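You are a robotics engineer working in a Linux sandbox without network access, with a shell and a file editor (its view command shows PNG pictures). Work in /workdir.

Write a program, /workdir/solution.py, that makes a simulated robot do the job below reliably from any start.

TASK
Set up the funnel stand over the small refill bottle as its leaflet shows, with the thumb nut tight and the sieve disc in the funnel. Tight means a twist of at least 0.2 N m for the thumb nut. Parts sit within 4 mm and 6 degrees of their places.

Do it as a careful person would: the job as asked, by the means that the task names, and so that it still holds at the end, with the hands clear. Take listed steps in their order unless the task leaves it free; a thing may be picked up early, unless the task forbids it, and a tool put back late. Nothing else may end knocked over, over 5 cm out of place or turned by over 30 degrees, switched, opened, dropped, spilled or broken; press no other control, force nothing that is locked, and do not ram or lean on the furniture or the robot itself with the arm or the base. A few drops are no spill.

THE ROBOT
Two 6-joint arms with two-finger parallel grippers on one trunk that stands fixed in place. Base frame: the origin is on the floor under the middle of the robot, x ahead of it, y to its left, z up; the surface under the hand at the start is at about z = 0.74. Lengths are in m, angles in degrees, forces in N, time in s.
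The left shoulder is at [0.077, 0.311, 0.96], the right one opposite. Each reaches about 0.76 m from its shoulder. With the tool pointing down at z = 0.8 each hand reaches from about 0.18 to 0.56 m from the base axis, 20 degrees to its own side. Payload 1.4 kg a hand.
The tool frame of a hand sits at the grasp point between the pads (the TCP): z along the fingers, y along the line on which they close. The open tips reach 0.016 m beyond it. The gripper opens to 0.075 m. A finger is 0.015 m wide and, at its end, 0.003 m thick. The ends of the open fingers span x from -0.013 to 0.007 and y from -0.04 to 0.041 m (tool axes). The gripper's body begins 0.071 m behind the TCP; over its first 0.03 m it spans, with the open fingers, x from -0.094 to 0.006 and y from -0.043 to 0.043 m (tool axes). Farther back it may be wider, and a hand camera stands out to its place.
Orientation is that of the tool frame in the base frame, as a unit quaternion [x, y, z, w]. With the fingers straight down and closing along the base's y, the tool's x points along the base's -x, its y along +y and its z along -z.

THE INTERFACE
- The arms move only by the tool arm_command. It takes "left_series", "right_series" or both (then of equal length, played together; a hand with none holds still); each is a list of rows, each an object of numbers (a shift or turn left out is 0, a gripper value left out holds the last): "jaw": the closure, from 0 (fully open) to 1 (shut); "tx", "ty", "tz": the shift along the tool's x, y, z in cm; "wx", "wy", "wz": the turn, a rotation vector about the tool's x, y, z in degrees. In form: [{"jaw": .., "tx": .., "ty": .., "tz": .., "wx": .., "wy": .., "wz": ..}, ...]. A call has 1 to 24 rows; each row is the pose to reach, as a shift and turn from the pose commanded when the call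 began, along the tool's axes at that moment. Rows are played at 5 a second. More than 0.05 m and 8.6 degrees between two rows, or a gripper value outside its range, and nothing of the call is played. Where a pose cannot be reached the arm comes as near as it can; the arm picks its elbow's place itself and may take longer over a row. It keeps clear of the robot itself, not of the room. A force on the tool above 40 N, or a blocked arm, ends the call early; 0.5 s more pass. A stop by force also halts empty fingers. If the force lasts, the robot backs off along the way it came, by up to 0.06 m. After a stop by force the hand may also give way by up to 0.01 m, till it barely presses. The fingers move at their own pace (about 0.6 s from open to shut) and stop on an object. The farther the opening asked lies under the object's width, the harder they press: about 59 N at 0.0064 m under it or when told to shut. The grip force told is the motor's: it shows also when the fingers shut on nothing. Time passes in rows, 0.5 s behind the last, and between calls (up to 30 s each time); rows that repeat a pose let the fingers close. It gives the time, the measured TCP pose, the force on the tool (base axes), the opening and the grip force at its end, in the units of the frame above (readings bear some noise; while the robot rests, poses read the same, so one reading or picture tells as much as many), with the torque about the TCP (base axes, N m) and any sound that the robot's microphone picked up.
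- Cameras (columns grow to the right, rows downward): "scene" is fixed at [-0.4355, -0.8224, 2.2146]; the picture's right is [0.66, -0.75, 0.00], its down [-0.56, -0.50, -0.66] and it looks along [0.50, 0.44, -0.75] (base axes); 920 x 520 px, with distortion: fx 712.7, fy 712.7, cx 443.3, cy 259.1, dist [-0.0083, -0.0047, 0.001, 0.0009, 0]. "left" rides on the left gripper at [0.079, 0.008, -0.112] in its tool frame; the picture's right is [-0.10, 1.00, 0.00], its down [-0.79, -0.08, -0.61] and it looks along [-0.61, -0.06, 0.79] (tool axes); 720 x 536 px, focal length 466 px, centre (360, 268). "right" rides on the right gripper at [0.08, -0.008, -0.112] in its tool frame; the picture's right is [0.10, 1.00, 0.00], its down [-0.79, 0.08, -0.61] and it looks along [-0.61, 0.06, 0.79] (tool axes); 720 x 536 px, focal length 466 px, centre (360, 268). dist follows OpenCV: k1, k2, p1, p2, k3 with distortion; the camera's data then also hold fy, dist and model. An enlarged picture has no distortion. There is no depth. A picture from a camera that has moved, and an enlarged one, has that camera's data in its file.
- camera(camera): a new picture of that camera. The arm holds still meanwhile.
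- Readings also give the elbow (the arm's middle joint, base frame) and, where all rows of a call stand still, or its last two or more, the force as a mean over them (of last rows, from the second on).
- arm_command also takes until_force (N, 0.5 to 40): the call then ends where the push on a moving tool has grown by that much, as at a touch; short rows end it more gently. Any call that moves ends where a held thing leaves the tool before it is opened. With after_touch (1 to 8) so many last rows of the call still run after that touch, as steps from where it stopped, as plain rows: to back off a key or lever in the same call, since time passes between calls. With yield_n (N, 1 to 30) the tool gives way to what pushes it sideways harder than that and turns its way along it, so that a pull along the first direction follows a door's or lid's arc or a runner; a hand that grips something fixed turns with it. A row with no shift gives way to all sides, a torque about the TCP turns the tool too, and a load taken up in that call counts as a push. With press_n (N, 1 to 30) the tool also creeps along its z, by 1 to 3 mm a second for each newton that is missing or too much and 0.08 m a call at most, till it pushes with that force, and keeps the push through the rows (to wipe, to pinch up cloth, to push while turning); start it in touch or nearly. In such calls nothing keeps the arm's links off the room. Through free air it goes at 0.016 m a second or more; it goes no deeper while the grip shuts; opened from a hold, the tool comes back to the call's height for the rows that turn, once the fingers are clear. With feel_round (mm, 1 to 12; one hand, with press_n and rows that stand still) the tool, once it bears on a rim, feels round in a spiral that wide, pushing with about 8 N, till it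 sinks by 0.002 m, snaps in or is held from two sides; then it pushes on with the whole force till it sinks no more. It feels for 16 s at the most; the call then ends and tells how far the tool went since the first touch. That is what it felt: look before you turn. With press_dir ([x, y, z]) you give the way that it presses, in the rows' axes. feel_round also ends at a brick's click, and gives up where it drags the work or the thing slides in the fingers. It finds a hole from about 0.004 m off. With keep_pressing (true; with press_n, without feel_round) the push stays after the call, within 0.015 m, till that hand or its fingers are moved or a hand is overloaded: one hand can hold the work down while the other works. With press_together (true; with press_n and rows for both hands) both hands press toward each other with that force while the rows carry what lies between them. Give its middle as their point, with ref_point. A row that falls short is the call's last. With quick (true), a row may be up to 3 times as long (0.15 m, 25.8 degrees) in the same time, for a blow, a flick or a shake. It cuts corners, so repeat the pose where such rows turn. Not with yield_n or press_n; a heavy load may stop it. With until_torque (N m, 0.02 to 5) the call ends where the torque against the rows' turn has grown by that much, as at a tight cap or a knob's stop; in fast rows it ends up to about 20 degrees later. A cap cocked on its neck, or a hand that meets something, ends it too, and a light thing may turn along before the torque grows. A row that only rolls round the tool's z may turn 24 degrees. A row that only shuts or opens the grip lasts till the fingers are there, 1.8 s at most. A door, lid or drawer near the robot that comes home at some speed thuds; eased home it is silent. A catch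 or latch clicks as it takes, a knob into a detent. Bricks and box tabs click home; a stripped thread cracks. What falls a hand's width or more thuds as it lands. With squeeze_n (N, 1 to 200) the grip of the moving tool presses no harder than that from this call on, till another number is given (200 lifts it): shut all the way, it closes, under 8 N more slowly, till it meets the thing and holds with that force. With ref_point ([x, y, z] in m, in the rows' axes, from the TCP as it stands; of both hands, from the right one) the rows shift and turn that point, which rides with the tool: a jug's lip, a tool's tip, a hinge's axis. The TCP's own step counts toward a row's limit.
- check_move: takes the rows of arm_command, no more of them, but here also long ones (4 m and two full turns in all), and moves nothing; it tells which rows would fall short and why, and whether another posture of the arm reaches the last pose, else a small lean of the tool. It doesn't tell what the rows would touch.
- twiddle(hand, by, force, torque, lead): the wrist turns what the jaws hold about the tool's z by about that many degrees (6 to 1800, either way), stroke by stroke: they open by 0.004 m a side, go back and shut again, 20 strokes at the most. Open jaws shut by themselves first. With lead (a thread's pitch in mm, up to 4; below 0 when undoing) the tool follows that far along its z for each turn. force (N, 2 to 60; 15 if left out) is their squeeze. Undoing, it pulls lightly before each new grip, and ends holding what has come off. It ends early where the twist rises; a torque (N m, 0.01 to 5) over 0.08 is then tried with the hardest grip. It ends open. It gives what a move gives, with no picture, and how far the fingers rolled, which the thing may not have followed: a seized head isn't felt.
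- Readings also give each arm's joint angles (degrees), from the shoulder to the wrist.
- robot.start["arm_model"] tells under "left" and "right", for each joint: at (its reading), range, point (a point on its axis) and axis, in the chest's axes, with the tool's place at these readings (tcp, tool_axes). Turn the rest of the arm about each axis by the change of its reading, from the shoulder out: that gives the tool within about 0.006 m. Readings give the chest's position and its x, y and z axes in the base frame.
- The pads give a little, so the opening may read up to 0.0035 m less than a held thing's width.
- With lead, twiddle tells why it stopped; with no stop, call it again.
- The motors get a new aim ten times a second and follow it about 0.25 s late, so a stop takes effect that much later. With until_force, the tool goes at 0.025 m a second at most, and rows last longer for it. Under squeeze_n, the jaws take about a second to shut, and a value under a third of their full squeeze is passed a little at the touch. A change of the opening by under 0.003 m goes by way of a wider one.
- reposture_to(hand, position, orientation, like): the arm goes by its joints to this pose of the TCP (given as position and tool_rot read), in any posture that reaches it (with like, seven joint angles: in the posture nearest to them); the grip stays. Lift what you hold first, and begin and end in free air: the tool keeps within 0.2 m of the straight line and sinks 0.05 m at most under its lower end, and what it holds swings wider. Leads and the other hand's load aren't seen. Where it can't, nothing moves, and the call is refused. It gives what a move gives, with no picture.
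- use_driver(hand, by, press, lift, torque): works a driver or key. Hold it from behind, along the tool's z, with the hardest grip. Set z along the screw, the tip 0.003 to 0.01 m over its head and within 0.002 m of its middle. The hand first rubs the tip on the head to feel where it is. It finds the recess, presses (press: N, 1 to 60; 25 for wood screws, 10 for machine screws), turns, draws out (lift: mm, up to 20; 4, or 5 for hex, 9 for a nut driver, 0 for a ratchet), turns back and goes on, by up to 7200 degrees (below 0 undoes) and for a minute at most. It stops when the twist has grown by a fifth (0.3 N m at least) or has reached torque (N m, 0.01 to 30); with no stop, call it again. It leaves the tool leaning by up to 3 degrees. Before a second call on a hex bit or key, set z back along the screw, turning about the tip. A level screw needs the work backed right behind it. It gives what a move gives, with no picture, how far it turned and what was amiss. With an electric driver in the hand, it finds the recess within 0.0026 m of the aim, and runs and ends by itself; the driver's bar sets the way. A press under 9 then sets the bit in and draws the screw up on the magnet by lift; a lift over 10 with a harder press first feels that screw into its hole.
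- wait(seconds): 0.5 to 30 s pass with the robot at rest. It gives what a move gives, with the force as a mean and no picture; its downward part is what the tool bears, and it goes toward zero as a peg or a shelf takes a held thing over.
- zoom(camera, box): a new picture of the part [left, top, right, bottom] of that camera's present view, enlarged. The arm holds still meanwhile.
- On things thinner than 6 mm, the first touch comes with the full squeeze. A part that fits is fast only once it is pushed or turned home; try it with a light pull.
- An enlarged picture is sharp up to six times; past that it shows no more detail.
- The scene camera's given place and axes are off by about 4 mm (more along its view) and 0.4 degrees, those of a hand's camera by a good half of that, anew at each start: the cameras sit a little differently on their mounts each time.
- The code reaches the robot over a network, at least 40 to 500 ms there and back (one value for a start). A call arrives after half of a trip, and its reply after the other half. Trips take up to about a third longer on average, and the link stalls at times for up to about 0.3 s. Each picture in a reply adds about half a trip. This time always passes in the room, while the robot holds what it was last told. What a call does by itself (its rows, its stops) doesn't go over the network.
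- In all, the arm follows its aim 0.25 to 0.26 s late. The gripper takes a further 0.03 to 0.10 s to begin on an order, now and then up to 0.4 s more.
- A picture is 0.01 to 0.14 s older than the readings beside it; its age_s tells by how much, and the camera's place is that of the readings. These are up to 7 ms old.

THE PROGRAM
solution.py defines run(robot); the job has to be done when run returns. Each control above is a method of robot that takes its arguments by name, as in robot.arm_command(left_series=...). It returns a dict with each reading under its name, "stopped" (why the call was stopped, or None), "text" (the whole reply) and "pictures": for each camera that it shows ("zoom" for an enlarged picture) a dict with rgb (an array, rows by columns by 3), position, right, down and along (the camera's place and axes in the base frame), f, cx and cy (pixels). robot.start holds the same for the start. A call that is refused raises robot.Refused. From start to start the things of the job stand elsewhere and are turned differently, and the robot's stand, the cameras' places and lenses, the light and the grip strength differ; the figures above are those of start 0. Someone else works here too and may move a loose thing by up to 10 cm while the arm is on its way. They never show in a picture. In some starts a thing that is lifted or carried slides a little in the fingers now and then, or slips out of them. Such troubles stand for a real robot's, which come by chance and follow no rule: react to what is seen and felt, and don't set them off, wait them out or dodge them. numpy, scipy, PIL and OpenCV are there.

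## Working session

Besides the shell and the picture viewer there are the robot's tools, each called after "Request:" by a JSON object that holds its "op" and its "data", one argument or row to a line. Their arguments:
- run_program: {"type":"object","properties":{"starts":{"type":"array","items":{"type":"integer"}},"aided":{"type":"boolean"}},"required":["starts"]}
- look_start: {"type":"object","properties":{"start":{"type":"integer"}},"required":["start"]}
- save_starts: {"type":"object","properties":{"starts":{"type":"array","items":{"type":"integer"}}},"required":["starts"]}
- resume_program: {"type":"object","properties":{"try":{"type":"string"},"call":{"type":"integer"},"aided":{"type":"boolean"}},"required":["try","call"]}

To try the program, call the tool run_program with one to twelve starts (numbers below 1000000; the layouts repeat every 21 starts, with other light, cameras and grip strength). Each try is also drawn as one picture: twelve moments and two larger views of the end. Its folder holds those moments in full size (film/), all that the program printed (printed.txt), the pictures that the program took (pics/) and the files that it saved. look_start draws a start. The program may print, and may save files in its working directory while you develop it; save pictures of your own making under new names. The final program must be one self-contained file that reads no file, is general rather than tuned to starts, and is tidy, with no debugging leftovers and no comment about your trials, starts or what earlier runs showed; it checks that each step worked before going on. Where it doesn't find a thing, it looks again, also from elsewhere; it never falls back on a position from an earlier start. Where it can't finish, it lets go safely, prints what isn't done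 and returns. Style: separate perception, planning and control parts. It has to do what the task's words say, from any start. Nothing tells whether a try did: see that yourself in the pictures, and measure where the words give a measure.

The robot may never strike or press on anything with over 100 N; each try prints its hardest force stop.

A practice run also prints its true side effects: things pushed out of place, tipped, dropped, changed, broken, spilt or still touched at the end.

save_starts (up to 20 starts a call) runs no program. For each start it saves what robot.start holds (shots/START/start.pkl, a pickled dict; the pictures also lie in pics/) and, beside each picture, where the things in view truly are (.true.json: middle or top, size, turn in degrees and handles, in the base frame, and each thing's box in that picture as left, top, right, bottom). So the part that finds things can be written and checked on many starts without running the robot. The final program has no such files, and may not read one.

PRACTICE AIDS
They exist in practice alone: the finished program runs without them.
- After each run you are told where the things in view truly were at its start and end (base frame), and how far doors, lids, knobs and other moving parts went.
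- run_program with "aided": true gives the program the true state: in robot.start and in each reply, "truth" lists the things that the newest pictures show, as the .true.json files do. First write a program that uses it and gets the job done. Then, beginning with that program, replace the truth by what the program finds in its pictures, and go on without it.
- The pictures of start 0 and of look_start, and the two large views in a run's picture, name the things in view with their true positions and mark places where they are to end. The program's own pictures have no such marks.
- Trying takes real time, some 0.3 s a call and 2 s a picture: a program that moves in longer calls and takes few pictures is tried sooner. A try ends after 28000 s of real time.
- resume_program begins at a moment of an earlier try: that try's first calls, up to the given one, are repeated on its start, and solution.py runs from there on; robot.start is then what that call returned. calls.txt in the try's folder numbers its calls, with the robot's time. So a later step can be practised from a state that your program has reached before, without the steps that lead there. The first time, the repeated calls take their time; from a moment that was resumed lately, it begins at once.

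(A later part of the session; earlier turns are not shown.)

```bash
cd /workdir; cat dev/src/10_geometry.py dev/src/20_parts.py
```

```text
"""Set up the funnel stand over the refill bottle, in the order of its leaflet.

Perception fits the known shapes of the kit to the cameras' pictures. Planning chooses hands, holds,
routes and places to look from. Control moves the soft arms and seats the parts with a light touch.
The job at the end ties these together; it looks before each grasp and after each release.
"""
import itertools
from contextlib import suppress
from dataclasses import dataclass, replace

import cv2
import numpy as np
from numpy.linalg import inv, norm
from scipy.spatial.transform import Rotation

MM = 1e-3
DEG = np.pi / 180
TABLE = 0.74
X, Y, Z = np.eye(3)


class Setback(Exception):
    """A step did not work out. It may be tried again."""


# ======================================================================================
# Geometry: poses are 4 x 4 matrices, small changes of pose are (shift, rotation vector)
# ======================================================================================

def turn(vector):
    vector = np.asarray(vector, float)
    return Rotation.from_rotvec(vector.reshape(-1, 3)).as_matrix().reshape(vector.shape + (3,))


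def turn_vector(rotation):
    return Rotation.from_matrix(rotation).as_rotvec()


def pose(place=(0, 0, 0), rotation=np.eye(3)):
    place = np.asarray(place, float)
    frame = np.zeros(np.broadcast_shapes(place.shape[:-1], rotation.shape[:-2]) + (4, 4))
    frame[..., :3, :3], frame[..., :3, 3], frame[..., 3, 3] = rotation, place, 1
    return frame


def spin(angle):
    return pose(rotation=turn(np.multiply.outer(angle, Z)))


def shifted(frame, shift):
    return pose(shift) @ frame


def nudged(frame, change):
    return pose(frame[:3, 3] + change[..., :3], turn(change[..., 3:]) @ frame[:3, :3])


def gap(frame, origin):
    """The change that takes origin to frame."""
    return np.r_[frame[:3, 3] - origin[:3, 3], turn_vector(frame[:3, :3] @ origin[:3, :3].T)]


def carry(frame, points):
    """Points given in a frame (or in each of many), expressed outside it."""
    points = np.asarray(points, float)
    moved = np.atleast_2d(points) @ np.swapaxes(frame[..., :3, :3], -1, -2) + frame[..., None, :3, 3]
    return moved[..., 0, :] if points.ndim == 1 else moved


def unit(vectors):
    return vectors / (norm(vectors, axis=-1, keepdims=True) + 1e-15)


def dot(a, b):
    return (a * b).sum(-1)


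def angle_between(a, b):
    return np.arccos(np.clip(dot(unit(a), unit(b)), -1, 1))


def both(rotation):
    """A rotation that acts on both halves of a change of pose."""
    return np.kron(np.eye(2), rotation)


def belief(shifts_mm, turns_deg, axes=np.eye(3)):
    """The information matrix of a pose that is known this well along and about the axes."""
    spread = np.r_[np.ones(3) * shifts_mm * MM, np.ones(3) * turns_deg * DEG]
    return both(axes) @ np.diag(spread ** -2) @ both(axes).T


def loosened(information, floor):
    """Information after an error that is known as well as floor has been added."""
    return information - information @ np.linalg.solve(information + floor, information)


def seen_at(information, lever):
    """Information about a pose, for a point of the same body from which lever leads to its origin."""
    transport = np.eye(6)
    transport[:3, 3:] = np.cross(np.eye(3), lever).T
    return transport.T @ information @ transport


def pivoted(frame, point, vector):
    return pose(point, turn(vector)) @ pose(-point) @ frame


def tool_turn(yaw, lean):
    """Tool axes with level closing line, the fingers leaning from straight down toward yaw."""
    return turn(np.multiply.outer(yaw, Z)) @ turn(np.multiply.outer(-lean, Y)) @ np.diag([-1., 1, -1])


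def along(start, end):
    """A pose at start whose z leads to end."""
    return pose(start, turn(unit(np.cross(Z, end - start) + 1e-9 * X) * angle_between(Z, end - start)))


def straight(start, end, step=0.02, step_angle=5 * DEG):
    """Evenly spaced poses after start, up to end."""
    change = gap(end, start)
    count = int(max(1, np.ceil(norm(change[:3]) / step), np.ceil(norm(change[3:]) / step_angle)))
    return nudged(start, np.outer(np.arange(1, count + 1) / count, change))


# ======================================================================================
# Shapes: surfaces whose edges can be looked for in pictures (sizes in mm)
# ======================================================================================

def turned(profile, x=0, sides=40):
    """A round surface. Rows: radius, height, rounding, how plainly that edge shows."""
    angles = np.arange(sides) * 2 * np.pi / sides
    circle = np.c_[np.cos(angles), np.sin(angles)] / np.cos(np.pi / sides)
    rings = [np.c_[circle * r + (x, 0), np.full(sides, z)] for r, z, *_ in profile]
    return np.array(rings) * MM, [row[2:] for row in profile], (0, 0)


def squared(profile, x=0, rounding=0, y=0):
    """A four-sided surface. Rows: half length, half width, height, rounding, plainness."""
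    corners = np.array([[1, 1], [-1, 1], [-1, -1], [1, -1]])
    rings = [np.c_[corners * (a, b) + (x, y), np.full(4, z)] for a, b, z, *_ in profile]
    return np.array(rings) * MM, [row[3:] for row in profile], (rounding, 1)


def block(half_x, half_y, bottom, top, x=0, rounding=0, foot=1, y=0):
    return squared([(0, 0, bottom, 0, 0), (half_x, half_y, bottom, rounding, foot),
                    (half_x, half_y, top, rounding, 1), (0, 0, top, 0, 0)], x, rounding, y)


def spread_along(starts, ends, step):
    """Points spread over line segments, as the segment's number and the share of its length."""
    counts = np.maximum(1, np.round(norm(ends - starts, axis=1) / step)).astype(int)
    rank = np.arange(counts.sum()) - np.repeat(np.cumsum(counts) - counts, counts)
    return np.repeat(np.arange(len(counts)), counts), (rank + 0.5) / np.repeat(counts, counts)


class Shape:
    """A solid. An edge with a plainness below zero counts only against the background."""

    def __init__(self, *surfaces):
        faces, edges = [], []
        for rings, ring_marks, side_marks in surfaces:
            following = np.roll(rings, -1, 1)
            quads = np.stack([rings[:-1], following[:-1], following[1:], rings[1:]], 2)
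            normals = unit(np.cross(quads[:, :, 2] - quads[:, :, 0], quads[:, :, 3] - quads[:, :, 1]))
            faces.append(quads.reshape(-1, 4, 3))
            ones = np.ones((rings.shape[1], 1))
            for i in range(len(rings) - 1):
                if i:
                    edges.append(np.hstack([rings[i], following[i], normals[i - 1], normals[i], ones * ring_marks[i]]))
                if rings[i, 0, 2] != rings[i + 1, 0, 2]:
                    edges.append(np.hstack([rings[i], rings[i + 1], normals[i], np.roll(normals[i], 1, 0),
                                            ones * side_marks]))
        self.faces, self.edges = np.concatenate(faces), np.vstack(edges)
        corners = self.faces.reshape(-1, 3)
        self.middle = (corners.min(0) + corners.max(0)) / 2
        self.radius = norm(corners - self.middle, axis=1).max()

    def facing(self, eye):
        """The faces that are turned toward eye, as seen from there, and their normals."""
        faces = self.faces - eye
        normals = np.cross(faces[:, 2] - faces[:, 0], faces[:, 3] - faces[:, 1])
        front = dot(normals, faces[:, 0]) < 0
        return faces[front], normals[front]

    def contour(self, eye, step):
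        """Points on the edges that show from eye, with their directions and weights."""
        sight = eye - (self.edges[:, :3] + self.edges[:, 3:6]) / 2
        first, second = dot(self.edges[:, 6:9], sight), dot(self.edges[:, 9:12], sight)
        outer = first * second < 0
        shown = outer | ((self.edges[:, 13] > 0) & (first > 0) & (second > 0))
        edges, outer = self.edges[shown], outer[shown]
        which, share = spread_along(edges[:, :3], edges[:, 3:6], step)
        start, end, side_a, side_b, marks = np.split(edges[which], [3, 6, 9, 12], 1)
        outer, rounding, plainness = outer[which], marks[:, :1] * MM, marks[:, 1]
        sharp, along = start + (end - start) * share[:, None], unit(end - start)
        outward, grazing = unit(side_a + side_b), unit(np.cross(along, eye - sharp))
        outward[outer] = (grazing * np.sign(dot(grazing, outward))[:, None])[outer]
        points = sharp + rounding * (outward - (side_a + side_b) / (1 + dot(side_a, side_b))[:, None])
        weights = np.where(outer, np.where(plainness < 0, -plainness, np.maximum(plainness, 0.7)), 0.7 * plainness)
        seen = ~self.hides(eye, sharp)
        return points[seen], along[seen], weights[seen]

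    def hides(self, eye, points):
        rays = points - eye
        hidden = norm(np.cross(unit(rays), self.middle - eye), axis=1) < self.radius
        if hidden.any():
            rays, (faces, normals) = rays[hidden], self.facing(eye)
            behind = (rays - 0.3 * MM * unit(rays)) @ normals.T < dot(normals, faces[:, 0])
            for i in range(4):
                behind &= rays @ np.cross(faces[:, i], faces[:, (i + 1) % 4]).T <= 0
            hidden[hidden] = behind.any(1)
        return hidden


class Lines:
    """Edges that show from any side, such as print."""

    def __init__(self, *lines):
        self.starts = np.vstack([line[:-1] for line in lines]) * MM
        self.ends = np.vstack([line[1:] for line in lines]) * MM
        self.middle = self.starts.mean(0)

    def contour(self, eye, step):
        which, share = spread_along(self.starts, self.ends, step)
        span = (self.ends - self.starts)[which]
        return self.starts[which] + span * share[:, None], unit(span), np.ones(len(which))


class Obstacle:
    """A rough solid of rounded prisms: x, bottom, top, half length, half width, corner radius."""

    def __init__(self, bulk, frame=pose(), padding=0.0):
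        self.bulk, self.back, self.padding = np.array(bulk, float) * MM, inv(frame), padding

    def distance(self, points):
        x, y, z = np.moveaxis(points @ self.back[:3, :3].T + self.back[:3, 3], -1, 0)
        nearest = np.inf
        for middle, bottom, top, half_x, half_y, corner in self.bulk:
            flat = beyond(abs(x - middle) - half_x + corner, abs(y) - half_y + corner) - corner
            nearest = np.minimum(nearest, beyond(flat, np.maximum(bottom - z, z - top)))
        return nearest - self.padding


def beyond(a, b):
    """Signed distance from a corner, given those from its two sides."""
    return np.sqrt(np.maximum(a, 0) ** 2 + np.maximum(b, 0) ** 2) + np.minimum(np.maximum(a, b), 0)


# ======================================================================================
# The kit (sizes in mm, each part's frame at the middle of its foot)
# ======================================================================================

@dataclass(frozen=True)
class Grip:
    """A place where the pads can take a part."""
    point: tuple            # between the pads, in the part's frame
    width: float
    opening: float
    depth: float = 11       # how far that point lies beyond the TCP
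    yaws: tuple = (0,)      # directions across the closing line, degrees
    cost: float = 0

    def fits(self, opening):
        """Whether shut fingers that read this opening, in metres, hold it."""
        return -5 < opening / MM - self.width < 2


@dataclass(eq=False)
class Part:
    name: str
    shape: Shape
    bulk: list              # rounded prisms: x, bottom, top, half length, half width, corner radius
    colour: tuple           # ranges of red to green, blue to green and brightness: logarithms, the table is 0
    shade: tuple = None     # likewise, for sides that mirror their surroundings
    patch: Shape = None     # what has that colour, if not all of it
    order: int = 1          # it looks alike after a turn by 360 / order degrees; 0 if it is round
    rests: tuple = ((0, 0),)    # ways to lie on the table: tilt about y in degrees, height of its frame
    layovers: tuple = ((0, 0),)     # ways to put it down there
    grips: tuple = ()
    squeeze: float = 200
    reversible: bool = False    # it looks much the same end over end

    @property
    def girth(self):
        return max(half_x for _, _, _, half_x, _, _ in self.bulk) * MM

    def twins(self, count=24):
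        count = self.order or count
        return spin(np.arange(count) * 2 * np.pi / count)

    def nearest(self, frame, like):
        """The pose that looks like frame and is turned most as like is."""
        between = frame[:3, :3].T @ like[:3, :3]
        angle = np.arctan2(between[1, 0] - between[0, 1], between[0, 0] + between[1, 1])
        if self.order:
            angle = np.round(angle * self.order / 2 / np.pi) * 2 * np.pi / self.order
        return frame @ spin(angle)

    def near(self, frame, like, distance_mm, angle_deg):
        change = gap(self.nearest(frame, like), like)
        return norm(change[:3]) < distance_mm * MM and norm(change[3:]) < angle_deg * DEG

    def lying(self, rest, step):
        """Its distinct poses in one way of resting, in turns of step, with its coloured middle over the origin."""
        tilt, height = rest
        frame = pose([0, 0, TABLE + height * MM], turn(tilt * DEG * Y))
        frame[:2, 3] -= carry(frame, (self.patch or self.shape).middle)[:2]
        period = 2 * np.pi if tilt % 180 else 2 * np.pi / self.order if self.order else step
        return spin(np.arange(0, period - step / 2, step)) @ frame


def drum(radius, bottom, top, x=0):
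    return x, bottom, top, radius, radius, radius


def brick(half_x, half_y, bottom, top, x=0):
    return x, bottom, top, half_x, half_y, 0


BLUE = (-0.6, -0.09), (0.18, 0.7), (-2.5, -0.3)
PALE = (-0.12, -0.005), (0.045, 0.22), (-0.9, 0.5)

BASE = Part(
    "base",
    Shape(block(95, 55, 1.5, 18, rounding=3, foot=-0.3),
          turned([(33.2, 17, 0, 0), (33.2, 18, 0, 0.3), (33.2, 22, 0, 1), (29.8, 22, 0, 1), (29.8, 18, 0, 0.3),
                  (29.8, 17, 0, 0)], 35),
          squared([(13.2, 13.2, 17, 0, 0), (13.2, 13.2, 18, 0, 0.3), (13.2, 13.2, 68, 0.3, 1), (8.3, 8.3, 68, 0, 1),
                   (8.3, 8.3, 18, 0, 0), (0, 0, 18, 0, 0)], -60, 0.3)),
    [brick(95, 55, 0, 18), drum(33.2, 18, 22, 35), brick(13.2, 13.2, 18, 68, -60)], BLUE)

PLAN_VIEW = block(34.5, 60, -1, 0.2, 50, y=-102)
LEAFLET = Part(
    "leaflet", Shape(block(150.5, 210.5, -2, 0, 154.5, foot=0), PLAN_VIEW),
    [brick(153, 212, -60, 0, 153)], BLUE, patch=Shape(PLAN_VIEW), rests=((-61.3, 0),))

HOLDER = Part(
    "holder",
    Shape(block(85, 40, 0, 14, rounding=2, foot=-0.3),
          squared([(17, 17, 13, 0, 0), (17, 17, 14, 0, 0.5), (17, 17, 40, 0.5, 1), (9.3, 9.3, 40, 0, 0.5),
                   (9.3, 9.3, 14, 0, 0), (0, 0, 14, 0, 0)], 50, 0.5),
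          turned([(30, 13, 0, 0), (30, 14, 0, 1), (30, 80, 0.5, 1), (25, 80, 0.5, 1), (25, 15, 0, 0),
                  (0, 15, 0, 0)], -40)),
    [brick(85, 40, 0, 14), brick(17, 17, 14, 40, 50), drum(30, 14, 80, -40)],
    ((0.09, 0.32), (-0.36, -0.06), (-2.5, -0.3)),
    patch=Shape(block(47, 40, 7, 14, 38), block(38, 5, 7, 14, -47, y=35), block(38, 5, 7, 14, -47, y=-35)))

CUP = Part(
    "drip cup",
    Shape(turned([(0, 0, 0, 0), (29, 0, 1, -0.4), (29, 18, 0.4, 1), (25.8, 18, 0.4, 1), (25.8, 3, 0, 0.5),
                  (0, 3, 0, 0)])),
    [drum(29, 0, 18)], PALE,
    order=0, rests=((0, 0), (180, 18), (90, 29)), layovers=((0, 0), (90, 29)),
    grips=(Grip((0, 0, 14.5), 58, 75), Grip((0, 0, 5), 58, 75, cost=1)), squeeze=40, reversible=True)

BOTTLE = Part(
    "bottle",
    Shape(turned([(0, 0, 0, 0), (25, 0, 4, -0.4), (25, 29.6, 0, 1.5), (25, 36, 0, 1.5), (25, 62.9, 0, 1.5),
                  (25, 69.3, 0, 1.5), (25, 85, 0, 0), (12.5, 105.5, 0, 0), (12.5, 125, 0.3, 0.6), (11.3, 125, 0, 0),
                  (11.3, 100, 0, 0), (0, 100, 0, 0)])),
    [drum(25, 0, 90), drum(20, 90, 102), drum(12.5, 102, 125)], ((-0.7, -0.1), (-0.5, 0.04), (-2, -0.3)),
    patch=Shape(*(turned([(25, z, 0, 0), (25, z + 6.4, 0, 0)]) for z in (29.6, 62.9))),
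    order=0, rests=((0, 0), (90, 25)), layovers=((0, 0), (90, 25)),
    grips=(Grip((0, 0, 72), 50, 75, 4), Grip((0, 0, 116), 25, 55, 8, cost=0.6)), squeeze=40)

POST = Part(
    "post",
    Shape(block(8, 8, 0, 162, rounding=0.4), block(4.9, 4.9, 161, 173.5, rounding=1),
          turned([(3, 172, 0, 0), (3, 190, 1.5, 0), (0, 190, 0, 0)], sides=16)),
    [brick(8, 8, 0, 162), brick(5, 5, 162, 190)], PALE, ((-0.1, 0.09), (-0.07, 0.16), (-1, -0.12)),
    order=4, rests=((90, 8),), layovers=((90, 8),), reversible=True,
    grips=(Grip((0, 0, 120), 16, 46, 4), Grip((0, 0, 145), 16, 46, 4, cost=0.3), Grip((0, 0, 120), 16, 46, 13, cost=1),
           Grip((0, 0, 85), 16, 36, 11, cost=1.2), Grip((0, 0, 45), 16, 36, 11, cost=2)))

RING_ARM = Part(
    "ring arm",
    Shape(squared([(5.5, 5.5, 1, 0, 0), (5.5, 5.5, 0, 0, 0.5), (13, 13, 0, 0.5, -0.5), (13, 13, 12, 0.5, 1),
                   (5.5, 5.5, 12, 0, 1), (5.5, 5.5, 1, 0, 0)], rounding=0.5),
          block(27, 7.8, 0, 12, 37, 0.5, -0.5),
          turned([(25.4, 1, 0, 0), (25.4, 0, 0, -0.7), (34, 0, 0.5, -0.5), (34, 12, 0.5, 1), (25.4, 12, 0.5, 1),
                  (25.4, 1, 0, 0)], 95)),
    [brick(13, 13, 0, 12), brick(27, 7.8, 0, 12, 37), drum(34, 0, 12, 95)], ((-0.12, 0.08), (-0.05, 0.24), (-3, -0.6)),
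    grips=(Grip((44, 0, 10), 15.6, 40, yaws=(0, 180)), Grip((33, 0, 11), 15.6, 40, yaws=(0, 180), cost=0.4),
           Grip((95, 0, 11), 68, 75, yaws=(0, 25, 50, 130, 155, 180, 205, 230, 310, 335), cost=1)))

NUT = Part(
    "thumb nut",
    Shape(turned([(3.25, 1, 0, 0), (3.25, 0, 0, 1), (8, 0, 0, 1), (8, 4, 0, 1), (13.3, 4, 0, 0.7), (13.3, 14, 0, 1),
                  (3.25, 14, 0, 1), (3.25, 1, 0, 0)], sides=24)),
    [drum(13.3, 0, 14)], ((-0.06, 0.33), (-1.6, -0.38), (-2.5, 0.3)),
    order=0, rests=((0, 0), (180, 14), (90, 13.3)), layovers=((0, 0), (90, 13.3)),
    grips=(Grip((0, 0, 12), 26.6, 48), Grip((0, 0, 6), 26.6, 48, 13, cost=1)), reversible=True)

FUNNEL = Part(
    "funnel",
    Shape(turned([(0, 0, 0, 0), (4.9, 0, 0.5, -0.5), (6.4, 30, 0, 0), (24, 62.5, 0, 0), (29, 62.5, 0.5, -1),
                  (29, 79, 0.4, 1), (26.3, 79, 0.4, 1), (26.3, 64.5, 0, 0.3), (21.4, 64.5, 0, 0.6), (21.4, 62.5, 0, 0),
                  (3, 32, 0, 0), (0, 32, 0, 0)])),
    [drum(6.4, 0, 33), drum(13, 33, 44), drum(21, 44, 58), drum(29, 58, 79)], ((0.34, 1.5), (-2, -0.08), (-2.5, 0)),
    order=0, rests=((0, 0), (180, 79), (69, 4.6)), layovers=((69, 4.6), (90, 29), (103, 46)),
    grips=(Grip((0, 0, 73), 58, 75), Grip((0, 0, 67), 58, 75, cost=1)), squeeze=40)

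SIEVE = Part(
    "sieve disc",
    Shape(turned([(0, 0, 0, 0), (25, 0, 0.8, -0.4), (25, 3.8, 0.8, 1), (22.1, 3.8, 0, 1), (6, 3.8, 0, 0.3),
                  (6, 30, 2, 0), (0, 30, 0, 0)])),
    [drum(25, 0, 4), drum(6, 4, 30)], PALE,
    order=0, rests=((0, 0), (126, 22.5)), layovers=((0, 0), (60, 22.5), (126, 22.5)),
    grips=(Grip((0, 0, 24), 12, 36), Grip((0, 0, 2), 50, 75, 7, cost=1)), squeeze=40)


@dataclass(frozen=True)
class Seat:
    """A part's place in or on another one."""
    receiver: Part
    x: float                # in the frame of the base or the holder
    z: float
    entry: float            # how far over its place the part comes into the receiver
    narrows: float          # from what height on it may touch
    limits: tuple = (5, 4)  # a part that is seen farther off than this (mm, degrees) is not home
    stroke: float = 0       # how many degrees it is turned there, either way
    spare: float = 20       # the gap that is kept over the receiver; a long part may slide down in the fingers


# The leaflet's steps, in their order.
STAND_SEATS = {
    CUP: Seat(BASE, 35, 18, 4, 4, (3, 2.5)),
    BOTTLE: Seat(CUP, 35, 21, 15, 15, spare=30),
    POST: Seat(BASE, -60, 18, 50, 50, spare=42),
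    RING_ARM: Seat(POST, -60, 180, 28, 28, (7.5, 10)),
    NUT: Seat(POST, -60, 192, 16, 16, (7, 5), 40),
    FUNNEL: Seat(RING_ARM, 34.2, 129.5, 62.5, 16.5),    # these two make up for the post's lean, within their play
    SIEVE: Seat(FUNNEL, 33.6, 194, 14.5, 14.5, (7, 6)),
}
HOLDER_SEATS = {POST: Seat(HOLDER, 50, 14, 26, 26), FUNNEL: Seat(HOLDER, -40, 17.5, 62.5, 12)}
THINGS = (BASE, LEAFLET, HOLDER, POST, BOTTLE, FUNNEL, RING_ARM, NUT, CUP, SIEVE)


@dataclass(eq=False)
class Berth:
    """A pose in which a part may be left: on a seat, or else on the table."""
    frame: np.ndarray
    seat: Seat = Seat(None, 0, 0, 0, 0)

    @property
    def hover(self):
        """The height from which the part is lowered, and to which it is lifted out."""
        return max(self.seat.entry + self.seat.spare, 30) * MM


# ======================================================================================
# The robot's build
# ======================================================================================

SIDES = {"left": 1, "right": -1}
OPEN = 0.075
UPPER_ARM, FOREARM, WRIST_LINK, ELBOW_KINK = 0.264, 0.2522, 0.074, 13.76 * DEG
WRIST = np.array([-0.044, 0, -0.1663])
LOWEST_JOINTS = np.array([-145, -88, 20, -88, -88, -118]) * DEG
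HIGHEST_JOINTS = np.array([145, 118, 175, 88, 88, 118]) * DEG
STEADY_ELBOW = 48 * DEG     # a straighter arm holds its height badly
STIFFNESS = np.array([80, 80, 80, 10, 10, 10])      # N m per radian
FRICTION = np.array([0.12, 0.36, 0.28, 0.26, 0.16, 0.15]) * DEG     # how far a moving joint trails its aim
PLATFORM = 130, 440, 790, 860, 30   # under the shoulders: half length, half width, bottom, top, x
PLATFORM_SHAPE = Shape(block(*PLATFORM))


def other(side):
    return "right" if side == "left" else "left"


def shoulder(side):
    return np.array([0.06, 0.3 * SIDES[side], 0.96])


def joints_for(side, tool):
    """Joint angles for one or many tool poses; out of reach, the arm is stretched toward them."""
    wrist = carry(tool, WRIST) - shoulder(side)
    swing = np.arctan2(wrist[..., 1], wrist[..., 0])
    out, across, _ = np.moveaxis(turn(np.multiply.outer(swing, Z)), -1, 0)
    tool_x, tool_z = tool[..., :3, 0], tool[..., :3, 2]
    aside = np.clip(dot(tool_z, across), -1, 1)
    link = unit(tool_z - aside[..., None] * across)
    inward = np.cross(across, link)
    roll = np.arctan2(dot(np.cross(inward, tool_x), tool_z), dot(inward, tool_x))
    end = wrist - WRIST_LINK * link
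    reach, rise = dot(end, out) - 0.02, end[..., 2]
    bend = np.arccos(np.clip((reach ** 2 + rise ** 2 - UPPER_ARM ** 2 - FOREARM ** 2) / (2 * UPPER_ARM * FOREARM), -1, 1))
    lift = np.arctan2(reach, rise) - np.arctan2(FOREARM * np.sin(bend), UPPER_ARM + FOREARM * np.cos(bend))
    pitch = np.arctan2(dot(link, out), link[..., 2]) % (2 * np.pi) - lift - bend - ELBOW_KINK
    return np.stack([swing, lift, bend + ELBOW_KINK, pitch, np.arcsin(aside), roll], -1)


def chain(side, joints):
    """A point on each joint's axis, the axes and the tool's pose, for one or many postures."""
    _, lift, elbow, pitch, aside, roll = np.moveaxis(joints[..., None], -2, 0)
    out, across, up = np.moveaxis(turn(np.multiply.outer(joints[..., 0], Z)), -1, 0)
    upper, fore, link = (np.sin(a) * out + np.cos(a) * up for a in (lift, lift + elbow - ELBOW_KINK, lift + elbow + pitch))
    steps = [0 * out, 0.02 * out, UPPER_ARM * upper, FOREARM * fore, WRIST_LINK * link, 0 * out]
    points = shoulder(side) + np.cumsum(np.stack(steps, -2), -2)
    outward = np.cross(link, across)
    tool_z = np.cos(aside) * link + np.sin(aside) * across
    tool_x = -np.cos(roll) * outward - np.sin(roll) * np.cross(tool_z, outward)
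    rotation = np.stack([tool_x, np.cross(tool_z, tool_x), tool_z], -1)
    axes = np.stack([up, across, across, across, outward, tool_z], -2)
    return points, axes, pose(points[..., 5, :] - rotation @ WRIST, rotation)


def weight_torques(points, axes, tool):
    """About what the arm's own weight puts on each joint."""
    centres = (points[..., 1:5, :] + points[..., 2:, :]) / 2
    centres = np.concatenate([centres, carry(tool, [[-0.04, 0, -0.09]])], -2)
    borne = np.triu(np.ones((6, 5)), -1) * [1, 1, 0.4, 0.35, 0.6] * 9.81
    return dot(axes, np.cross(Z, borne @ centres - borne.sum(1)[:, None] * points))


def joint_margin(joints):
    return np.minimum(joints - LOWEST_JOINTS, HIGHEST_JOINTS - joints).min(-1)


def finger_edges(width):
    edge = np.array([[8.7, 18, -44.2], [8.5, 6.2, -15.6], [6.5, 2.6, 14], [6.5, 0, 14], [-5.1, 0, 14],
                     [-21.8, 0, -7.2], [-38.3, 0, -34.2]]) + Y * width / MM / 2
    return Lines(edge, edge * [1, -1, 1])


def limb_shape(start, end):
    """A link of the arm, and its pose."""
    length = norm(end - start) / MM
    return Shape(turned([(0, -35, 0, 0), (42, -35, 0, 0), (42, length + 35, 0, 0), (0, length + 35, 0, 0)], sides=6)), along(start, end)


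def hand_shape(width):
    """The hand, a little too large, for telling what it hides."""
    surfaces = [block(52, 75, -105, -61, -44), block(34, 34, -205, -105, -44)]
    for sign in (1, -1):
        rings = np.array([[[8, -1, z], [8, thick, z], [back, thick, z], [back, -1, z]] if thick else [[0, 0, z]] * 4
                          for thick, z, back in ((0, -66, 0), (25, -66, -62), (25, -55, -54), (8, -15, -29),
                                                 (3, 15, -7), (0, 15, 0))]) * MM + Y * width / 2
        surfaces.append((rings[:, ::sign] * [1, sign, 1], [(0, 0)] * 6, (0, 0)))
    return Shape(*surfaces)
```

```bash
cd /workdir; cat dev/src/30_vision.py dev/src/32_finding.py
```

```text
# ======================================================================================
# Perception: pictures, and fitting shapes to their edges
# ======================================================================================

def camera_frame(picture):
    axes = np.c_[picture["right"], picture["down"], picture["along"]]
    return pose(picture["position"], Rotation.from_matrix(axes).as_matrix())


class View:
    """A picture with the best guess of where it was taken, and of what is in the way in it."""

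    def __init__(self, camera, picture):
        self.camera = camera
        self.told = self.frame = camera_frame(picture)
        self.focal = np.array([picture["f"], picture.get("fy", picture["f"])])
        self.centre = np.array([picture["cx"], picture["cy"]]) - 0.5
        self.rgb = np.asarray(picture["rgb"], np.uint8)
        if picture.get("dist") is not None:
            lens = np.r_[np.c_[np.diag(self.focal), self.centre], [Z]]
            self.rgb = cv2.undistort(self.rgb, lens, np.array(picture["dist"], float))
        self.soft = cv2.GaussianBlur(self.rgb.astype(np.float32) + 12, (0, 0), 0.8)
        self.size = np.array(self.rgb.shape[1::-1])
        self.hands, self.screens, self.table_colour = [], [], None

    @property
    def eye(self):
        return self.frame[:3, 3]

    def pixels(self, points):
        local = (np.asarray(points) - self.eye) @ self.frame[:3, :3]
        return local[..., :2] / np.maximum(local[..., 2:], 1e-4) * self.focal + self.centre

    def scale(self, point):
        """Pixels per metre at a point."""
        return self.focal[0] / max(0.03, (point - self.eye) @ self.frame[:3, 2])

    def at_height(self, pixels, height):
        flat = (np.asarray(pixels, float) - self.centre) / self.focal
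        rays = np.concatenate([flat, np.ones_like(flat[..., :1])], -1) @ self.frame[:3, :3].T
        return self.eye + rays * ((height - self.eye[2]) / np.minimum(rays[..., 2:], -1e-6))

    def shows(self, points, screens=()):
        pixels = self.pixels(points)
        shown = ((pixels > 3) & (pixels < self.size - 4)).all(1)
        for shape, frame in [*self.screens, *screens]:
            back = inv(frame)
            shown[shown] = ~shape.hides(carry(back, self.eye), carry(back, points[shown]))
        return shown


class Outline:
    """Where a shape's edges are expected in a view."""

    def __init__(self, shape, frame, view, screens, spacing=7):
        step = max(spacing / view.scale(carry(frame, shape.middle)), 1.0 * MM)
        points, along, weights = shape.contour(carry(inv(frame), view.eye), step)
        points, along = carry(frame, points), along @ frame[:3, :3].T
        shown = view.shows(points, screens)
        self.view, self.points, self.weights = view, points[shown], weights[shown]
        self.share = self.weights.sum() / max(weights.sum(), 1e-9)
        self.pixels = view.pixels(self.points)
        self.tangents = unit(view.pixels(self.points + along[shown] * 1e-4) - self.pixels)
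        self.normals = self.tangents @ [[0, 1], [-1, 0]]
        local = (self.points - view.eye) @ view.frame[:3, :3]
        across = self.normals * view.focal / local[:, 2:]
        push = np.c_[across, -dot(across, local[:, :2]) / local[:, 2]] @ view.frame[:3, :3].T
        self.slopes = np.c_[push, np.cross(self.points - frame[:3, 3], push)]

    def edges_near(self, reach):
        """For each point and whole offset across the outline: place and strength of the next edge."""
        steps = np.arange(-reach - 2, reach + 3)[:, None]
        strip = sum(sample(self.view.soft, (self.pixels + side * self.tangents)[:, None] + steps * self.normals[:, None])
                    for side in (-2, 0, 2))
        slope = (strip[:, 2:] - strip[:, :-2]) / 2
        steep, plain = norm(slope, axis=2), contrast(slope / strip[:, 1:-1])[:, 1:-1]
        before, here, after = steep[:, :-2], steep[:, 1:-1], steep[:, 2:]
        peak = (here >= before) & (here > after) & (plain > 0.006)
        peak &= here > 0.3 * cv2.dilate(here, np.ones((1, 7), np.uint8))
        offsets = np.arange(-reach, reach + 1)
        place = offsets + np.clip(0.5 * (before - after) / np.minimum(before - 2 * here + after, -1e-9), -0.5, 0.5)
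        strength = peak * plain ** 2 / (plain ** 2 + 0.018 ** 2)
        best = (strength[:, None] / (1 + (offsets[:, None] - offsets) ** 2 / 6)).argmax(2)
        return np.take_along_axis(place, best, 1), np.take_along_axis(strength, best, 1)

    def best_shift(self, reach):
        """The shift in pixels that lays the outline on most edges, and how well it lies there."""
        coarse = max(1, reach // 12)
        low = np.maximum(self.pixels.min(0) - reach - 4 * coarse, 0).astype(int)
        high = (self.pixels.max(0) + reach + 4 * coarse).astype(int)
        patch = cv2.GaussianBlur(np.log(self.view.soft[low[1]:high[1], low[0]:high[0]]), (0, 0), 0.5 * coarse)
        patch = patch[::coarse, ::coarse]
        steps = np.arange(-(reach // coarse), reach // coarse + 1)
        shifts = np.stack(np.meshgrid(steps, steps), -1).reshape(-1, 2)
        places = (self.pixels - low)[:, None] / coarse + shifts
        dx, dy = (sample(cv2.Sobel(patch, cv2.CV_32F, i, 1 - i, scale=1 / 8), places) for i in (1, 0))
        nx, ny = self.normals.T.astype(np.float32)[:, :, None, None]
        across, along = contrast(dx * nx + dy * ny), contrast(dx * ny - dy * nx)
        support = self.weights @ (np.maximum(across - 1.5 * along, 0) / (across + 0.04)) / self.weights.sum()
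        return shifts[support.argmax()] * coarse, support.max()


def sample(image, places):
    return cv2.remap(image, places.astype(np.float32), None, cv2.INTER_LINEAR, borderMode=cv2.BORDER_REPLICATE)


def contrast(slope):
    """The size of a relative change of colour; hue counts more than brightness."""
    grey = slope.mean(-1, keepdims=True)
    return np.sqrt(grey[..., 0] ** 2 + 3 * ((slope - grey) ** 2).sum(-1))


@dataclass
class Fit:
    frame: np.ndarray
    information: np.ndarray
    score: float = 0.0      # share of the outline in sight that lies on edges
    share: float = 0.0      # share of the outline that is in sight
    length: float = 0.0     # how many points of it are in sight

    @property
    def evidence(self):
        """How much the fit speaks for its pose; below 0, it speaks against it."""
        return self.length * (self.score - 0.45)


def slide(shape, frame, view, prior, screens, distance):
    """Shift a pose so that its outline falls on the best edges within a distance."""
    outline = Outline(shape, frame, view, screens, 10)
    if len(outline.weights) < 8:
        return frame, 0.0
    shift, support = outline.best_shift(int(distance * view.scale(carry(frame, shape.middle))) + 2)
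    weighted = outline.slopes.T * outline.weights / outline.weights.sum() * 10
    return nudged(frame, np.linalg.solve(weighted @ outline.slopes + prior, weighted @ outline.normals @ shift)), support


def refine(shape, frame, guess, views, prior, screens, span, tries):
    """One round of fitting, from many starts within span of frame at once."""
    outlines = [outline for outline in (Outline(shape, frame, view, screens) for view in views) if len(outline.weights)]
    if not outlines:
        return Fit(frame, np.zeros((6, 6)))
    reach = int(np.clip(max(span * o.view.scale(o.points.mean(0)) for o in outlines), 3, 30)) + 2
    place, strength = map(np.concatenate, zip(*(o.edges_near(reach) for o in outlines)))
    slopes, weights = np.vstack([o.slopes for o in outlines]), np.concatenate([o.weights for o in outlines])
    pull, rows = gap(guess, frame), np.arange(len(weights))
    spread = np.linalg.cholesky(inv(slopes.T @ slopes / len(rows) / (0.3 * reach) ** 2 + prior))
    changes = np.random.default_rng(0).normal(size=(tries, 6)) @ spread.T
    changes[0] = 0
    products = (slopes[:, :, None] * slopes[:, None]).reshape(-1, 36)
    for tolerance in (4, 3, 2.5, 2, 1.5, 1.2, 1.2):
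        moved = changes @ slopes.T
        column = np.clip(np.round(moved).astype(int) + reach, 0, 2 * reach)
        found, firm = place[rows, column], weights * strength[rows, column]
        trust = firm / (1 + ((found - moved) / tolerance) ** 2) ** 2 / 4
        information = (trust @ products).reshape(-1, 6, 6)
        changes = np.linalg.solve(information + prior, ((trust * found) @ slopes + prior @ pull)[..., None])[..., 0]
    scores = dot(firm, np.exp(-0.5 * (found - changes @ slopes.T) ** 2)) / weights.sum()
    best = (scores - 0.004 * dot((changes - pull) @ prior, changes - pull)).argmax()
    return Fit(nudged(frame, changes[best]), information[best], scores[best], max(o.share for o in outlines), weights.sum())


def fit(shape, guess, views, prior, screens=(), search=0.0, spans=(0.008, 0.004)):
    """The pose near guess at which a shape's edges lie best on those of the views."""
    frame = slide(shape, guess, views[0], prior, screens, search)[0] if search else guess
    for span in spans:
        frame = refine(shape, frame, guess, views, prior, screens, span, 100).frame
    return refine(shape, frame, guess, views, prior, screens, 0.001, 1)


def trust(part, view, found):
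    """What a fit tells, allowing for flaws of the shape; distance along the line of sight is least sure."""
    sight = carry(found.frame, part.shape.middle) - view.eye
    across = unit(np.cross(view.frame[:3, 1], sight))
    axes = np.c_[across, np.cross(unit(sight), across), unit(sight)]
    flaw = 0.25 * MM / part.girth
    information = loosened(found.information, belief([0.2, 0.2, flaw * norm(sight) / MM], flaw / DEG, axes))
    if not part.order:
        axis = np.r_[0, 0, 0, found.frame[:3, 2]]
        information = loosened(information, 1e12 * (np.eye(6) - np.outer(axis, axis)) + np.eye(6))
    return information


def astray(view, frame):
    """How well a view's own place is known, as it matters to a thing at this pose."""
    return belief(8 * norm(frame[:3, 3] - view.eye) * (2 if view.camera == "scene" else 1), 0.5)


def discord(part, guess, prior, sightings):
    """How badly a guess agrees with sightings, which are pairs of pose and information."""
    misses = [(gap(part.nearest(frame, guess), guess), information) for frame, information in sightings]
    return sum(miss @ loosened(information, prior) @ miss for miss, information in misses) / max(1, len(misses))


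def fused(part, guess, prior, sightings):
    """The pose that agrees best with a guess and sightings, and its information. A guess that is far off counts less."""
    total = prior / (1 + (discord(part, guess, prior, sightings) / 20) ** 2) + sum(weight for _, weight in sightings)
    pull = sum((weight @ gap(part.nearest(frame, guess), guess) for frame, weight in sightings), np.zeros(6))
    return nudged(guess, np.linalg.solve(total, pull)), total


def agreeing(part, guess, prior, sightings):
    """The sightings without those that contradict the rest; a fit may have caught on the wrong edges."""
    def cost(chosen):
        frame = fused(part, guess, prior, chosen)[0]
        misses = [(gap(part.nearest(seen, frame), frame), weight) for seen, weight in [*chosen, (guess, prior)]]
        return sum(miss @ weight @ miss for miss, weight in misses) + 25 * (len(sightings) - len(chosen))

    return min((chosen for count in range(len(sightings) + 1) for chosen in itertools.combinations(sightings, count)), key=cost)


# ======================================================================================
# Perception: finding things on the table by colour and form
# ======================================================================================

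def table_grid(step, far=0.74):
    x, y = np.meshgrid(np.arange(0.17, far, step), np.arange(-0.68, 0.5, step))
    return np.dstack([x, y, np.full(x.shape, TABLE)])


WORK_AREA = table_grid(0.04).reshape(-1, 3)
ON_TABLE = belief([10, 10, 3], [1, 1, 8])
ANYHOW = belief(12, 10)
# How much higher a part may lie that has fallen on or against another thing, and how it may be tipped.
PERCHES = (0, 0.02, 0.045)
TIPPINGS = np.vstack([0 * X, turn(np.outer(np.arange(6) * 60 * DEG, Z)) @ X * 22 * DEG])


def table_colour(view, screens):
    """The logarithm of the table's colour; None if the view shows too little of it."""
    points = table_grid(0.012, 0.64).reshape(-1, 3)
    points = points[view.shows(points, screens)]
    if len(points) < 60:
        return None
    colours = np.log(sample(view.soft, view.pixels(points)[None])[0])
    return np.median(colours[colours.sum(1) >= np.median(colours.sum(1))], 0)


def colour_map(view, colour, points, screens):
    """Which points of a grid show a colour. The table is the reference, so the light does not matter."""
    if view.table_colour is None:
        return np.zeros(points.shape[:2], np.float32)
    red, green, blue = np.moveaxis(np.log(sample(view.soft, view.pixels(points))) - view.table_colour, -1, 0)
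    mask = cv2.inRange(np.dstack([red - green, blue - green, (red + green + blue) / 3]), *zip(*colour)) > 0
    mask[mask] = view.shows(points[mask], screens)
    return mask.astype(np.float32)


def shadow(shape, frame, eye, centre, step, half):
    """The part of a level grid around centre that a shape covers, as seen from eye."""
    rays = shape.facing(carry(inv(frame), eye))[0] @ frame[:3, :3].T
    corners = (eye - centre + rays * (centre[2] - eye[2]) / rays[..., 2:])[..., :2] / step + half
    image = np.zeros((2 * half + 1, 2 * half + 1), np.uint8)
    for quad in (corners * 16).astype(np.int32):
        cv2.fillConvexPoly(image, quad, 1, shift=4)
    return image.astype(np.float32)


def suspects(part, view, screens, level):
    """Resting poses at a level over the table where a view has the part's colour in its form, with their likeness."""
    patch = part.patch or part.shape
    step = patch.radius / 16
    rise = carry(part.lying(part.rests[0], np.pi)[0], patch.middle)[2] - TABLE
    grid = table_grid(step, 0.9 if part is LEAFLET else 0.76) + (rise + level) * Z
    mask = colour_map(view, part.colour, grid, screens)
    blobs = cv2.GaussianBlur(mask, (0, 0), 7) - cv2.GaussianBlur(mask, (0, 0), 14)
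    peaks = np.argwhere((blobs == cv2.dilate(blobs, np.ones((21, 21)))) & (blobs > 0.04))
    mask, found = np.pad(mask, 38), []
    for row, column in sorted(peaks, key=lambda peak: -blobs[tuple(peak)])[:5]:
        window, centre = mask[row:row + 77, column:column + 77], grid[row, column]
        for rest in part.rests:
            frames = shifted(part.lying(rest, 10 * DEG), centre - (TABLE + rise) * Z)
            matches = np.array([cv2.matchTemplate(window, shadow(patch, frame, view.eye, centre, step, 24),
                                                  cv2.TM_CCOEFF_NORMED) for frame in frames])
            for _ in range(min(2, len(frames))):
                i, y, x = np.unravel_index(matches.argmax(), matches.shape)
                found.append((matches[i, y, x], shifted(frames[i], np.array([x - 14, y - 14, 0]) * step)))
                matches[np.arange(i - 6, i + 7) % len(frames)] = -1
    return [(likeness, frame) for likeness, frame in found if likeness > 0.4]


def has_colour(part, frame, view, screens):
    """Whether a view shows the part's colour where the part would be."""
    patch, eye = part.patch or part.shape, carry(inv(frame), view.eye)
    faces, normals = patch.facing(eye)
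    if not len(faces):
        return True
    points, areas = carry(frame, eye + faces.mean(1)), -dot(normals, unit(faces.mean(1)))
    areas = areas * view.shows(points, screens)
    maps = [colour_map(view, colour, points[None], screens)[0] for colour in (part.colour, part.shade) if colour]
    return np.max(maps, 0) @ areas >= 0.25 * areas.sum()


def usualness(part, frame):
    """1 for a pose that is tilted as the part's first way of resting is, and less for others."""
    return 1 if abs(angle_between(frame[:3, 2], Z) - abs(part.rests[0][0]) * DEG) < 20 * DEG else 0.85


def nearest_rest(part, frame):
    """The pose on the table that is most like this one."""
    tilt = angle_between(frame[:3, 2], Z)
    rest, height = min(part.rests, key=lambda rest: abs(abs(rest[0]) * DEG - tilt))
    righting = turn(unit(np.cross(Z, frame[:3, 2])) * (abs(rest) * DEG - tilt))
    return pose([*frame[:2, 3], TABLE + height * MM], righting @ frame[:3, :3])


def is_free(part, frame, others):
    """Whether none of the other things is there."""
    middle = carry(frame, part.shape.middle)
    return all(Obstacle(thing.bulk, place).distance(middle) > 0 for thing, place in others.items())


def likely_poses(part, views, others, prior, levels=(0,), tippings=TIPPINGS[:1]):
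    """The few distinct poses, starting from suspects at these levels, at which the part fits one of the views best."""
    screens = [(thing.shape, frame) for thing, frame in others.items()]
    ranked = [(likeness * usualness(part, frame), frame, view) for view in views for level in levels
              for likeness, frame in suspects(part, view, screens, level) if is_free(part, frame, others)]
    fits, frames = [], []
    for _, frame, view in sorted(ranked, key=lambda suspect: -suspect[0])[:5 * len(levels) + len(views)]:
        middle = carry(frame, part.shape.middle)
        for tipping in tippings @ along(view.eye, middle)[:3, :3].T:
            fits.append(fit(part.shape, pivoted(frame, middle, tipping), [view], prior, screens, 0.008))
    for found in sorted(fits, key=lambda found: -found.evidence):
        if found.score > 0.5 and not any(part.near(found.frame, frame, 12, 10) for frame in frames):
            frames.append(found.frame)
    return frames[:3]


def weigh(part, frame, views, screens, prior):
    """How much the views speak for a part being about at a pose, and the pose that they then agree on."""
    fits = {view: fit(part.shape, frame, [view], prior, screens, 0.015, (0.005,)) for view in views
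            if Outline(part.shape, frame, view, screens, 20).share > 0.25}
    for view, found in fits.items():
        found.score *= 1 if has_colour(part, found.frame, view, screens) else 0.5
    evidence, length, share = np.reshape([(f.evidence, f.length, f.share) for f in fits.values()], (-1, 3)).sum(0)
    if evidence <= 0.11 * length or share <= 0.4:
        return 0, None
    sightings = [(found.frame, loosened(trust(part, view, found), astray(view, frame)))
                 for view, found in fits.items() if found.score > 0.55]
    return evidence * usualness(part, frame), fused(part, frame, prior / 4, sightings)[0]


def locate(part, views, others, guesses=(), prior=ON_TABLE, fallen=False):
    """Where a part is, going by all these views; None if they do not show it.

    It may be on the table or at one of the guesses, and if it has fallen, also on or against other things.
    """
    screens = [(thing.shape, frame) for thing, frame in others.items()]
    frames = [*likely_poses(part, views, others, prior), *guesses]
    verdicts = [weigh(part, frame, views, screens, prior) for frame in frames]
    if fallen:
        for frame in likely_poses(part, views, others, ANYHOW, PERCHES, TIPPINGS):
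            evidence, frame = weigh(part, frame, views, screens, 4 * ANYHOW)
            verdicts.append((0.9 * evidence, frame))
    return max(verdicts, key=lambda verdict: verdict[0], default=(0, None))[1]
```

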